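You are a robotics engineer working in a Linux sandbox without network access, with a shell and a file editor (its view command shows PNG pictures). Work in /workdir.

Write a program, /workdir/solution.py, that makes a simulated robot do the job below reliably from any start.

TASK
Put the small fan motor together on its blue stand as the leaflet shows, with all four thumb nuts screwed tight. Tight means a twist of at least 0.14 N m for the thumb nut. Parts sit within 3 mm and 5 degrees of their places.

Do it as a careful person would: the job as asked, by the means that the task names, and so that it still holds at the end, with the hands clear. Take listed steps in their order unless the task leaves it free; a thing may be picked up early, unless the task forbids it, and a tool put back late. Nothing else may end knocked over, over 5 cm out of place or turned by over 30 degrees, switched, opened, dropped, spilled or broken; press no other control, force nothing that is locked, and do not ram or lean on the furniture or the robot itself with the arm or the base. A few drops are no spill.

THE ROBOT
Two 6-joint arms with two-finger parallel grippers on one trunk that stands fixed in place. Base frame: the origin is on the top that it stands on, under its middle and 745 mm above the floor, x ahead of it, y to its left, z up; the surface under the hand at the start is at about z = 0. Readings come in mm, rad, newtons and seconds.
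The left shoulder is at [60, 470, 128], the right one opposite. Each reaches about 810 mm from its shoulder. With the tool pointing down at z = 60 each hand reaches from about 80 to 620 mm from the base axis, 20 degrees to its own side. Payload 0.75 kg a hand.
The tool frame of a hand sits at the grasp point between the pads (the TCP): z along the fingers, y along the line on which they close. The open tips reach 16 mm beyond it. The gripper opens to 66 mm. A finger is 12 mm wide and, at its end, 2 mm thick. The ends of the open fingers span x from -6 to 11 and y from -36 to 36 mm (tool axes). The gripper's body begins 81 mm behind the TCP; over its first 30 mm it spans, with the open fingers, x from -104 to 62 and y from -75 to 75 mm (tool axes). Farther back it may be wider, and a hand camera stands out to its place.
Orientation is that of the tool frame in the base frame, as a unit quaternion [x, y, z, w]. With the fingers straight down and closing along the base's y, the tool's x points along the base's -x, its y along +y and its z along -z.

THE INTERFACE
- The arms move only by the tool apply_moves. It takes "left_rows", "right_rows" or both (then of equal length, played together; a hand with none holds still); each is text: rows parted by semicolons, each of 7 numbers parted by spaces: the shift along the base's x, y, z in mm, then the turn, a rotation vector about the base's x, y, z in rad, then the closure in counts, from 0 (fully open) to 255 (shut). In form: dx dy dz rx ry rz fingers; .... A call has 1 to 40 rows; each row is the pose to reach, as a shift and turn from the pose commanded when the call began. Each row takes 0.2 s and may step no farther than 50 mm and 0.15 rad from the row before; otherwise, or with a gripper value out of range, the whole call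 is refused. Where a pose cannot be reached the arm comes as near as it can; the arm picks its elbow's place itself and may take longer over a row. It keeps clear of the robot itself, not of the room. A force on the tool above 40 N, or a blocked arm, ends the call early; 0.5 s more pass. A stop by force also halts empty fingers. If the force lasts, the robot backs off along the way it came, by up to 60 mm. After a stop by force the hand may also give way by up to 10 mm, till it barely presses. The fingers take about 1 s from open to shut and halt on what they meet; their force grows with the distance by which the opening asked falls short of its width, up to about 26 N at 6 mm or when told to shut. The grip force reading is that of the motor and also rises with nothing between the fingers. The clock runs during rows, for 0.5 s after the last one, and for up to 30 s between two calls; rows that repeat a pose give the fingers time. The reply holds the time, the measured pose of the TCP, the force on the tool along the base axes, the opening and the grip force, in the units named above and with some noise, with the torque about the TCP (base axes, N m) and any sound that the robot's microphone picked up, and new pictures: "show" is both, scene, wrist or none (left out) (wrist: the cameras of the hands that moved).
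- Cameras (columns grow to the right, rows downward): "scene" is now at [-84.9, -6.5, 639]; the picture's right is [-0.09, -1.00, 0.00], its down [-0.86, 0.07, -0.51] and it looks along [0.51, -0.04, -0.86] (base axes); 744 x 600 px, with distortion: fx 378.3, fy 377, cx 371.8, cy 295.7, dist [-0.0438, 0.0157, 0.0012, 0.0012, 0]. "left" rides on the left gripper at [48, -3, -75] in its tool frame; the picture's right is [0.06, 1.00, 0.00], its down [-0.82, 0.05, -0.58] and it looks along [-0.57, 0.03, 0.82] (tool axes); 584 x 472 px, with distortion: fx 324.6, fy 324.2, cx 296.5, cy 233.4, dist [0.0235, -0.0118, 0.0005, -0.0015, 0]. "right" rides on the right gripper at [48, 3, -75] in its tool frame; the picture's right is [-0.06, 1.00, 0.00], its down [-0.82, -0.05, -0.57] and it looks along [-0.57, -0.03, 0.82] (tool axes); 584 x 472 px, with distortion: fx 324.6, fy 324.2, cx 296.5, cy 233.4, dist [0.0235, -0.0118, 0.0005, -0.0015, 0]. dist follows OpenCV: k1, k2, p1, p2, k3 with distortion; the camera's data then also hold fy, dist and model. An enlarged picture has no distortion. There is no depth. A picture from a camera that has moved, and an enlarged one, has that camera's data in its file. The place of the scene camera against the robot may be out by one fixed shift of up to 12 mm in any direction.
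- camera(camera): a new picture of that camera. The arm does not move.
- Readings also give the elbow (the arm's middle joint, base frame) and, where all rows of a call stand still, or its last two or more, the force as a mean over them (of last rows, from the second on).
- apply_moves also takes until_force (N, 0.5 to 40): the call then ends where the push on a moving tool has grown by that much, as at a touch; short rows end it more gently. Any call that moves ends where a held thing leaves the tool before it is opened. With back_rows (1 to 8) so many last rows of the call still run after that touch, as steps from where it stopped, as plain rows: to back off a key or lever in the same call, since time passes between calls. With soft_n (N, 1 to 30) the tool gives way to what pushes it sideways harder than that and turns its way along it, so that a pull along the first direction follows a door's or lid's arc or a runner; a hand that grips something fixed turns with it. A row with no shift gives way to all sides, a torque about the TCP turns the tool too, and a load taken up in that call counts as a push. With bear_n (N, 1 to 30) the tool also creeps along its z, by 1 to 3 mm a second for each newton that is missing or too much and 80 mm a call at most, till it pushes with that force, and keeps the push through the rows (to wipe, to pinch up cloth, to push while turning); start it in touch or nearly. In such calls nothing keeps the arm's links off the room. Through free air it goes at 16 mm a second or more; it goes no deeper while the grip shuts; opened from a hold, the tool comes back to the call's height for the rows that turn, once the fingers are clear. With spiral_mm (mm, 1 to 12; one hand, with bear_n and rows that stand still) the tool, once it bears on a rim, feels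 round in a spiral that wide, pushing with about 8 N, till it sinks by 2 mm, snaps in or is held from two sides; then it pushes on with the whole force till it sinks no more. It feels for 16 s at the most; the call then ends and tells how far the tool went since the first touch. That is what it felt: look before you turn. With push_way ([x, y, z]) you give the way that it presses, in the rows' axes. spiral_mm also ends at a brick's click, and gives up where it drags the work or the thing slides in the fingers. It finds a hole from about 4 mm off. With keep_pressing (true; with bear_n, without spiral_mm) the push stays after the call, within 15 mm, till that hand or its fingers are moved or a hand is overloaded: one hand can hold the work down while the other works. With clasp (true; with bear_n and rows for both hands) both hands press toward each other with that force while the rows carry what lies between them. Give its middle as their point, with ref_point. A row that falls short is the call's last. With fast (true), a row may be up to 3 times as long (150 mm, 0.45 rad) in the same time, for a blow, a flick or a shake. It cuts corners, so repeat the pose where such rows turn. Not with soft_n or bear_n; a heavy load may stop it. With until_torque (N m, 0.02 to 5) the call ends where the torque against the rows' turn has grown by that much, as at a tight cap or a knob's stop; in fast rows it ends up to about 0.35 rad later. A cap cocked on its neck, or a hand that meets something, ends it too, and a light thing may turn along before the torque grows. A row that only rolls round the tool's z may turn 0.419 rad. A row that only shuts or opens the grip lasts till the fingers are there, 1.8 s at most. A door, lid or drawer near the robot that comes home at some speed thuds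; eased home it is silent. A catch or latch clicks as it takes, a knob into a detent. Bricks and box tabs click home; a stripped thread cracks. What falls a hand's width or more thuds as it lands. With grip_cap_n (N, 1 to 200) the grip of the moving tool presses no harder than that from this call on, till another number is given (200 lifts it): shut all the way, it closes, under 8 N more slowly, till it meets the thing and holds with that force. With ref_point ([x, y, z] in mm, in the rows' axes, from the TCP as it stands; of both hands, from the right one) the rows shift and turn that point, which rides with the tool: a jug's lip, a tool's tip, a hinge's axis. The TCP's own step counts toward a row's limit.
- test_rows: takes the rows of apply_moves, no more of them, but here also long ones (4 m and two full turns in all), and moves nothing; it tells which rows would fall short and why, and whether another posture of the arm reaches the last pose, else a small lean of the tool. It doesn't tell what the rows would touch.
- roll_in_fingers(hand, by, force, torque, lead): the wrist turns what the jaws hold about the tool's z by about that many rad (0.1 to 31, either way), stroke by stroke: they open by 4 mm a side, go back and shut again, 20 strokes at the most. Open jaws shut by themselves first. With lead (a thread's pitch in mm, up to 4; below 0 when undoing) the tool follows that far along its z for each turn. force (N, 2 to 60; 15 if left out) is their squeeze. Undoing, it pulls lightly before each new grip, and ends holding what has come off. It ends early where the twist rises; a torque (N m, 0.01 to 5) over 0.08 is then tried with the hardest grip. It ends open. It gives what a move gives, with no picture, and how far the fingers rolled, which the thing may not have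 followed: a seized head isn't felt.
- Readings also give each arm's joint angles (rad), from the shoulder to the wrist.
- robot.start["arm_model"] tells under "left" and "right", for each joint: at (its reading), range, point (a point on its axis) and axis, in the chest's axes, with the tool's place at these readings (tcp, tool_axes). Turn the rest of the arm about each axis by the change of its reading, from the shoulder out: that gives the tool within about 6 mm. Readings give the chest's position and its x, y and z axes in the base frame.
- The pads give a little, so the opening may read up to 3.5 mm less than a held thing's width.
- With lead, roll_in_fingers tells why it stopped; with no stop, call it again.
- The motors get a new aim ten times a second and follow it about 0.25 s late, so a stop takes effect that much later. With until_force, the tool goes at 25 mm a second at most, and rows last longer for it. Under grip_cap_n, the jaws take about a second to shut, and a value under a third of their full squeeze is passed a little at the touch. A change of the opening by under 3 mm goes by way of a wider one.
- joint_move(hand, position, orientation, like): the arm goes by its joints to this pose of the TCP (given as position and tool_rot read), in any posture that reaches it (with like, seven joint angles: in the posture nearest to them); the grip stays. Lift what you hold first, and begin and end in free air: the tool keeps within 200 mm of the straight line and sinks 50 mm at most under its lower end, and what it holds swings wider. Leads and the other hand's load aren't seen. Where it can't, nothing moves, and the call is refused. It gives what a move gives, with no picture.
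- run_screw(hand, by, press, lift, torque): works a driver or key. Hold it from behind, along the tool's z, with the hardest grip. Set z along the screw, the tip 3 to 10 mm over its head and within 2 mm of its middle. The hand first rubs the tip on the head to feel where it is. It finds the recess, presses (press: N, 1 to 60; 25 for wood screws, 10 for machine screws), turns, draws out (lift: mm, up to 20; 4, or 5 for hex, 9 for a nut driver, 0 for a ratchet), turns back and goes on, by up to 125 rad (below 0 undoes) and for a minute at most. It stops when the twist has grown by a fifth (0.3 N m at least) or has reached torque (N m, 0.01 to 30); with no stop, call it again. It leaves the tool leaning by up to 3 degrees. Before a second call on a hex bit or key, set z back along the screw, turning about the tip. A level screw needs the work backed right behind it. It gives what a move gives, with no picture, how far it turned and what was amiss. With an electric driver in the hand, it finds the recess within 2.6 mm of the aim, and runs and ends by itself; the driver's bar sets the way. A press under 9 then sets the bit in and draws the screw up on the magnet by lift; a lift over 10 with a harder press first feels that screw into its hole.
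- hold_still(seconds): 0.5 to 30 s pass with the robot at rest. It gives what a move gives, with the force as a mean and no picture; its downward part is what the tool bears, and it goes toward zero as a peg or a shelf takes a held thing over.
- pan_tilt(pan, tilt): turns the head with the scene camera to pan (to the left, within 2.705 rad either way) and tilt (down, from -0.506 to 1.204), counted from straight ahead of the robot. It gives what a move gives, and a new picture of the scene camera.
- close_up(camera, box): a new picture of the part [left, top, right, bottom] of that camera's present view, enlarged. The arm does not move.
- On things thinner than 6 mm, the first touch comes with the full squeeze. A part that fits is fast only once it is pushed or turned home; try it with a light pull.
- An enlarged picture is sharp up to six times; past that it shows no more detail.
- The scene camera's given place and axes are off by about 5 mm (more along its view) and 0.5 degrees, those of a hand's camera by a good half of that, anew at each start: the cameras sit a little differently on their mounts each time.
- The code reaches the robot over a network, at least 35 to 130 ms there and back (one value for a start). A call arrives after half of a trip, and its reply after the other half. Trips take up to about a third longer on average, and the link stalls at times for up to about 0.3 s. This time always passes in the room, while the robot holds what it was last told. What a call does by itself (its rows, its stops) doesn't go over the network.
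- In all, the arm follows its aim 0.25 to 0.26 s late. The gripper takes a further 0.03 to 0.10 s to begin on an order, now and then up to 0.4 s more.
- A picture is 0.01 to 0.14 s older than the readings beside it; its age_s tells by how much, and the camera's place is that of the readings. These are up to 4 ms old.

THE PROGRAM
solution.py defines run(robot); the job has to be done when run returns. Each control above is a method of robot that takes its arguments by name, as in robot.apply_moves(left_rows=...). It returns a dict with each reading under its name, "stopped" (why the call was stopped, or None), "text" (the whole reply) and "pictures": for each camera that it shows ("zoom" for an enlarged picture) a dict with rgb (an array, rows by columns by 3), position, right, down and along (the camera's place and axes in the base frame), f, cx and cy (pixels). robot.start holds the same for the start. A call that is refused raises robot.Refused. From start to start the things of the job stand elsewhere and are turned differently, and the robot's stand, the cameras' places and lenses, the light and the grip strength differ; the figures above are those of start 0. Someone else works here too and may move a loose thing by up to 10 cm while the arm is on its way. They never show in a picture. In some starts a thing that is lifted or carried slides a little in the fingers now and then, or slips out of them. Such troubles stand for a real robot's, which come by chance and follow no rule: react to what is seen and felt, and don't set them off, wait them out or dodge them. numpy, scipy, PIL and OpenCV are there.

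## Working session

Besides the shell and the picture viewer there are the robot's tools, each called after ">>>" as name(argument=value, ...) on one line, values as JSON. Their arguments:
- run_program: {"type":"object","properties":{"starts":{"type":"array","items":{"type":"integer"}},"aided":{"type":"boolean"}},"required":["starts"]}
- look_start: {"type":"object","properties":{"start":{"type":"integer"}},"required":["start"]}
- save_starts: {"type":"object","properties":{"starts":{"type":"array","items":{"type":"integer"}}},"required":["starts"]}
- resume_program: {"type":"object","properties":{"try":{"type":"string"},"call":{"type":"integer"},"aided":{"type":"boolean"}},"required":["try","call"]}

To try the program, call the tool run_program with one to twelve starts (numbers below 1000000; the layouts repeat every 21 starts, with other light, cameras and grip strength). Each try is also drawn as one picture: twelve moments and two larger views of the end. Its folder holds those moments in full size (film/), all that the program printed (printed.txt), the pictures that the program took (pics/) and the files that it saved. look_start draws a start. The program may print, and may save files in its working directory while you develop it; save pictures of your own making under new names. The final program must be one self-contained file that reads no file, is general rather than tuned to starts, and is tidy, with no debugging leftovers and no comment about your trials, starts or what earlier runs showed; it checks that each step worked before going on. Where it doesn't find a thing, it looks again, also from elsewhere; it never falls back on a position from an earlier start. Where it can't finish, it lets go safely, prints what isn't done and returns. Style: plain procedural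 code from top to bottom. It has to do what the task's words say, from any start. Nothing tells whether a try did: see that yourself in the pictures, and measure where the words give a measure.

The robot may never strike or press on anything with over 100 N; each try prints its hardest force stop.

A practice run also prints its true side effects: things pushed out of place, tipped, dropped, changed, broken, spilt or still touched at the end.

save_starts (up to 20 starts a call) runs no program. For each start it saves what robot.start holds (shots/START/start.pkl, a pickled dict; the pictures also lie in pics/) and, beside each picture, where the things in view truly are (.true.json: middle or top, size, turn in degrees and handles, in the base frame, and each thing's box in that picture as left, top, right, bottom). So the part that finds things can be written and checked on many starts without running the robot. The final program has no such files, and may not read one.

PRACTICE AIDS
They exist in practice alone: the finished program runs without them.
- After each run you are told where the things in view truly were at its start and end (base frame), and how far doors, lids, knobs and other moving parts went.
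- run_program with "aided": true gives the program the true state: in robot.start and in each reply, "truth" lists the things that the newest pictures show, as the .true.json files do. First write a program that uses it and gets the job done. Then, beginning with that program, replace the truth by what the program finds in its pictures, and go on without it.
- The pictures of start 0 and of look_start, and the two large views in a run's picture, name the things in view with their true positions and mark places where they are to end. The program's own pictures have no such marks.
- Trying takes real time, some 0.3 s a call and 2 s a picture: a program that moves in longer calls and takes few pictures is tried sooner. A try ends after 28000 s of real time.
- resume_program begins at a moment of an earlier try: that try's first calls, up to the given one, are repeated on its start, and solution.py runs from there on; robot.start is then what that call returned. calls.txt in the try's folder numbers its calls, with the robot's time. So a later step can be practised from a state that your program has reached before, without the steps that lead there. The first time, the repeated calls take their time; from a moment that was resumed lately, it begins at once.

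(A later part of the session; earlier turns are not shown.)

View /workdir/view/a.jpg

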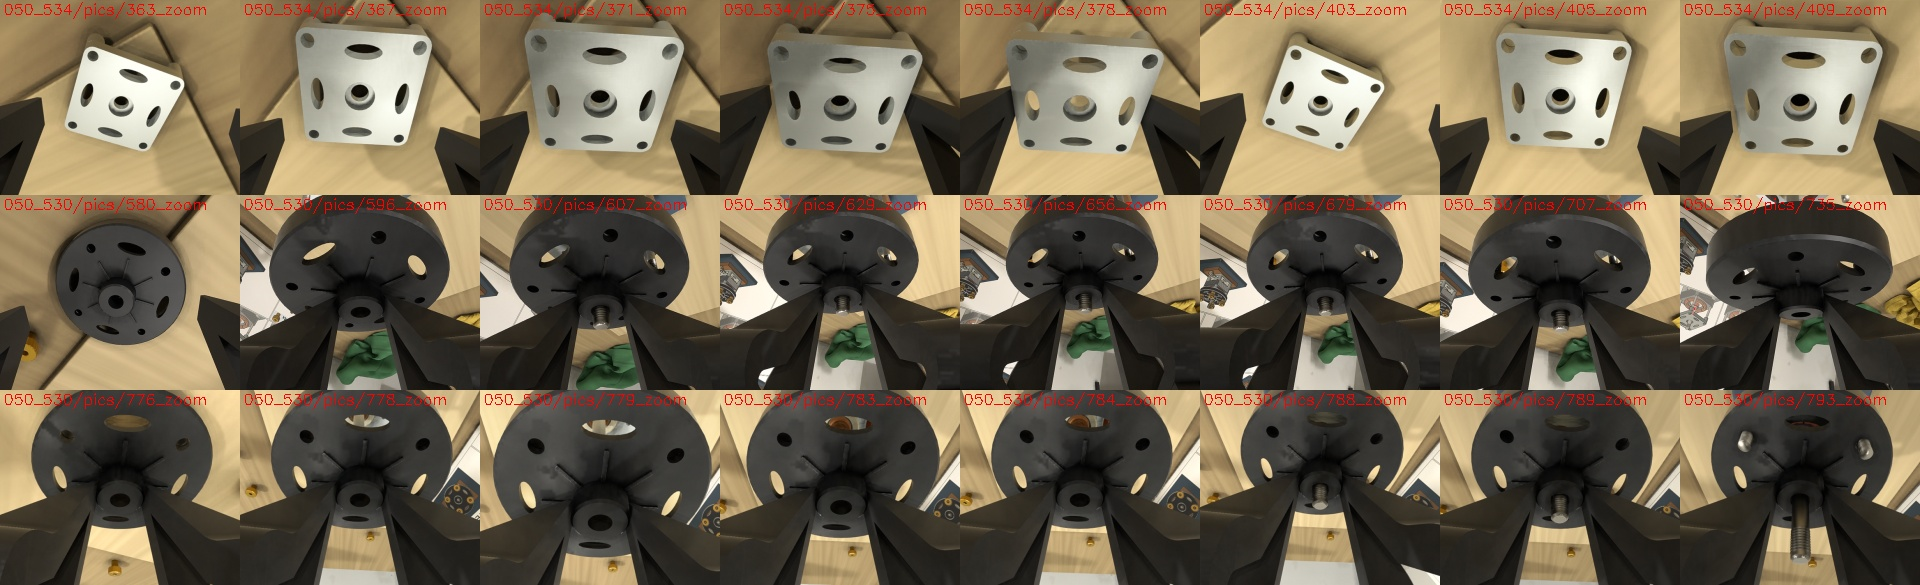

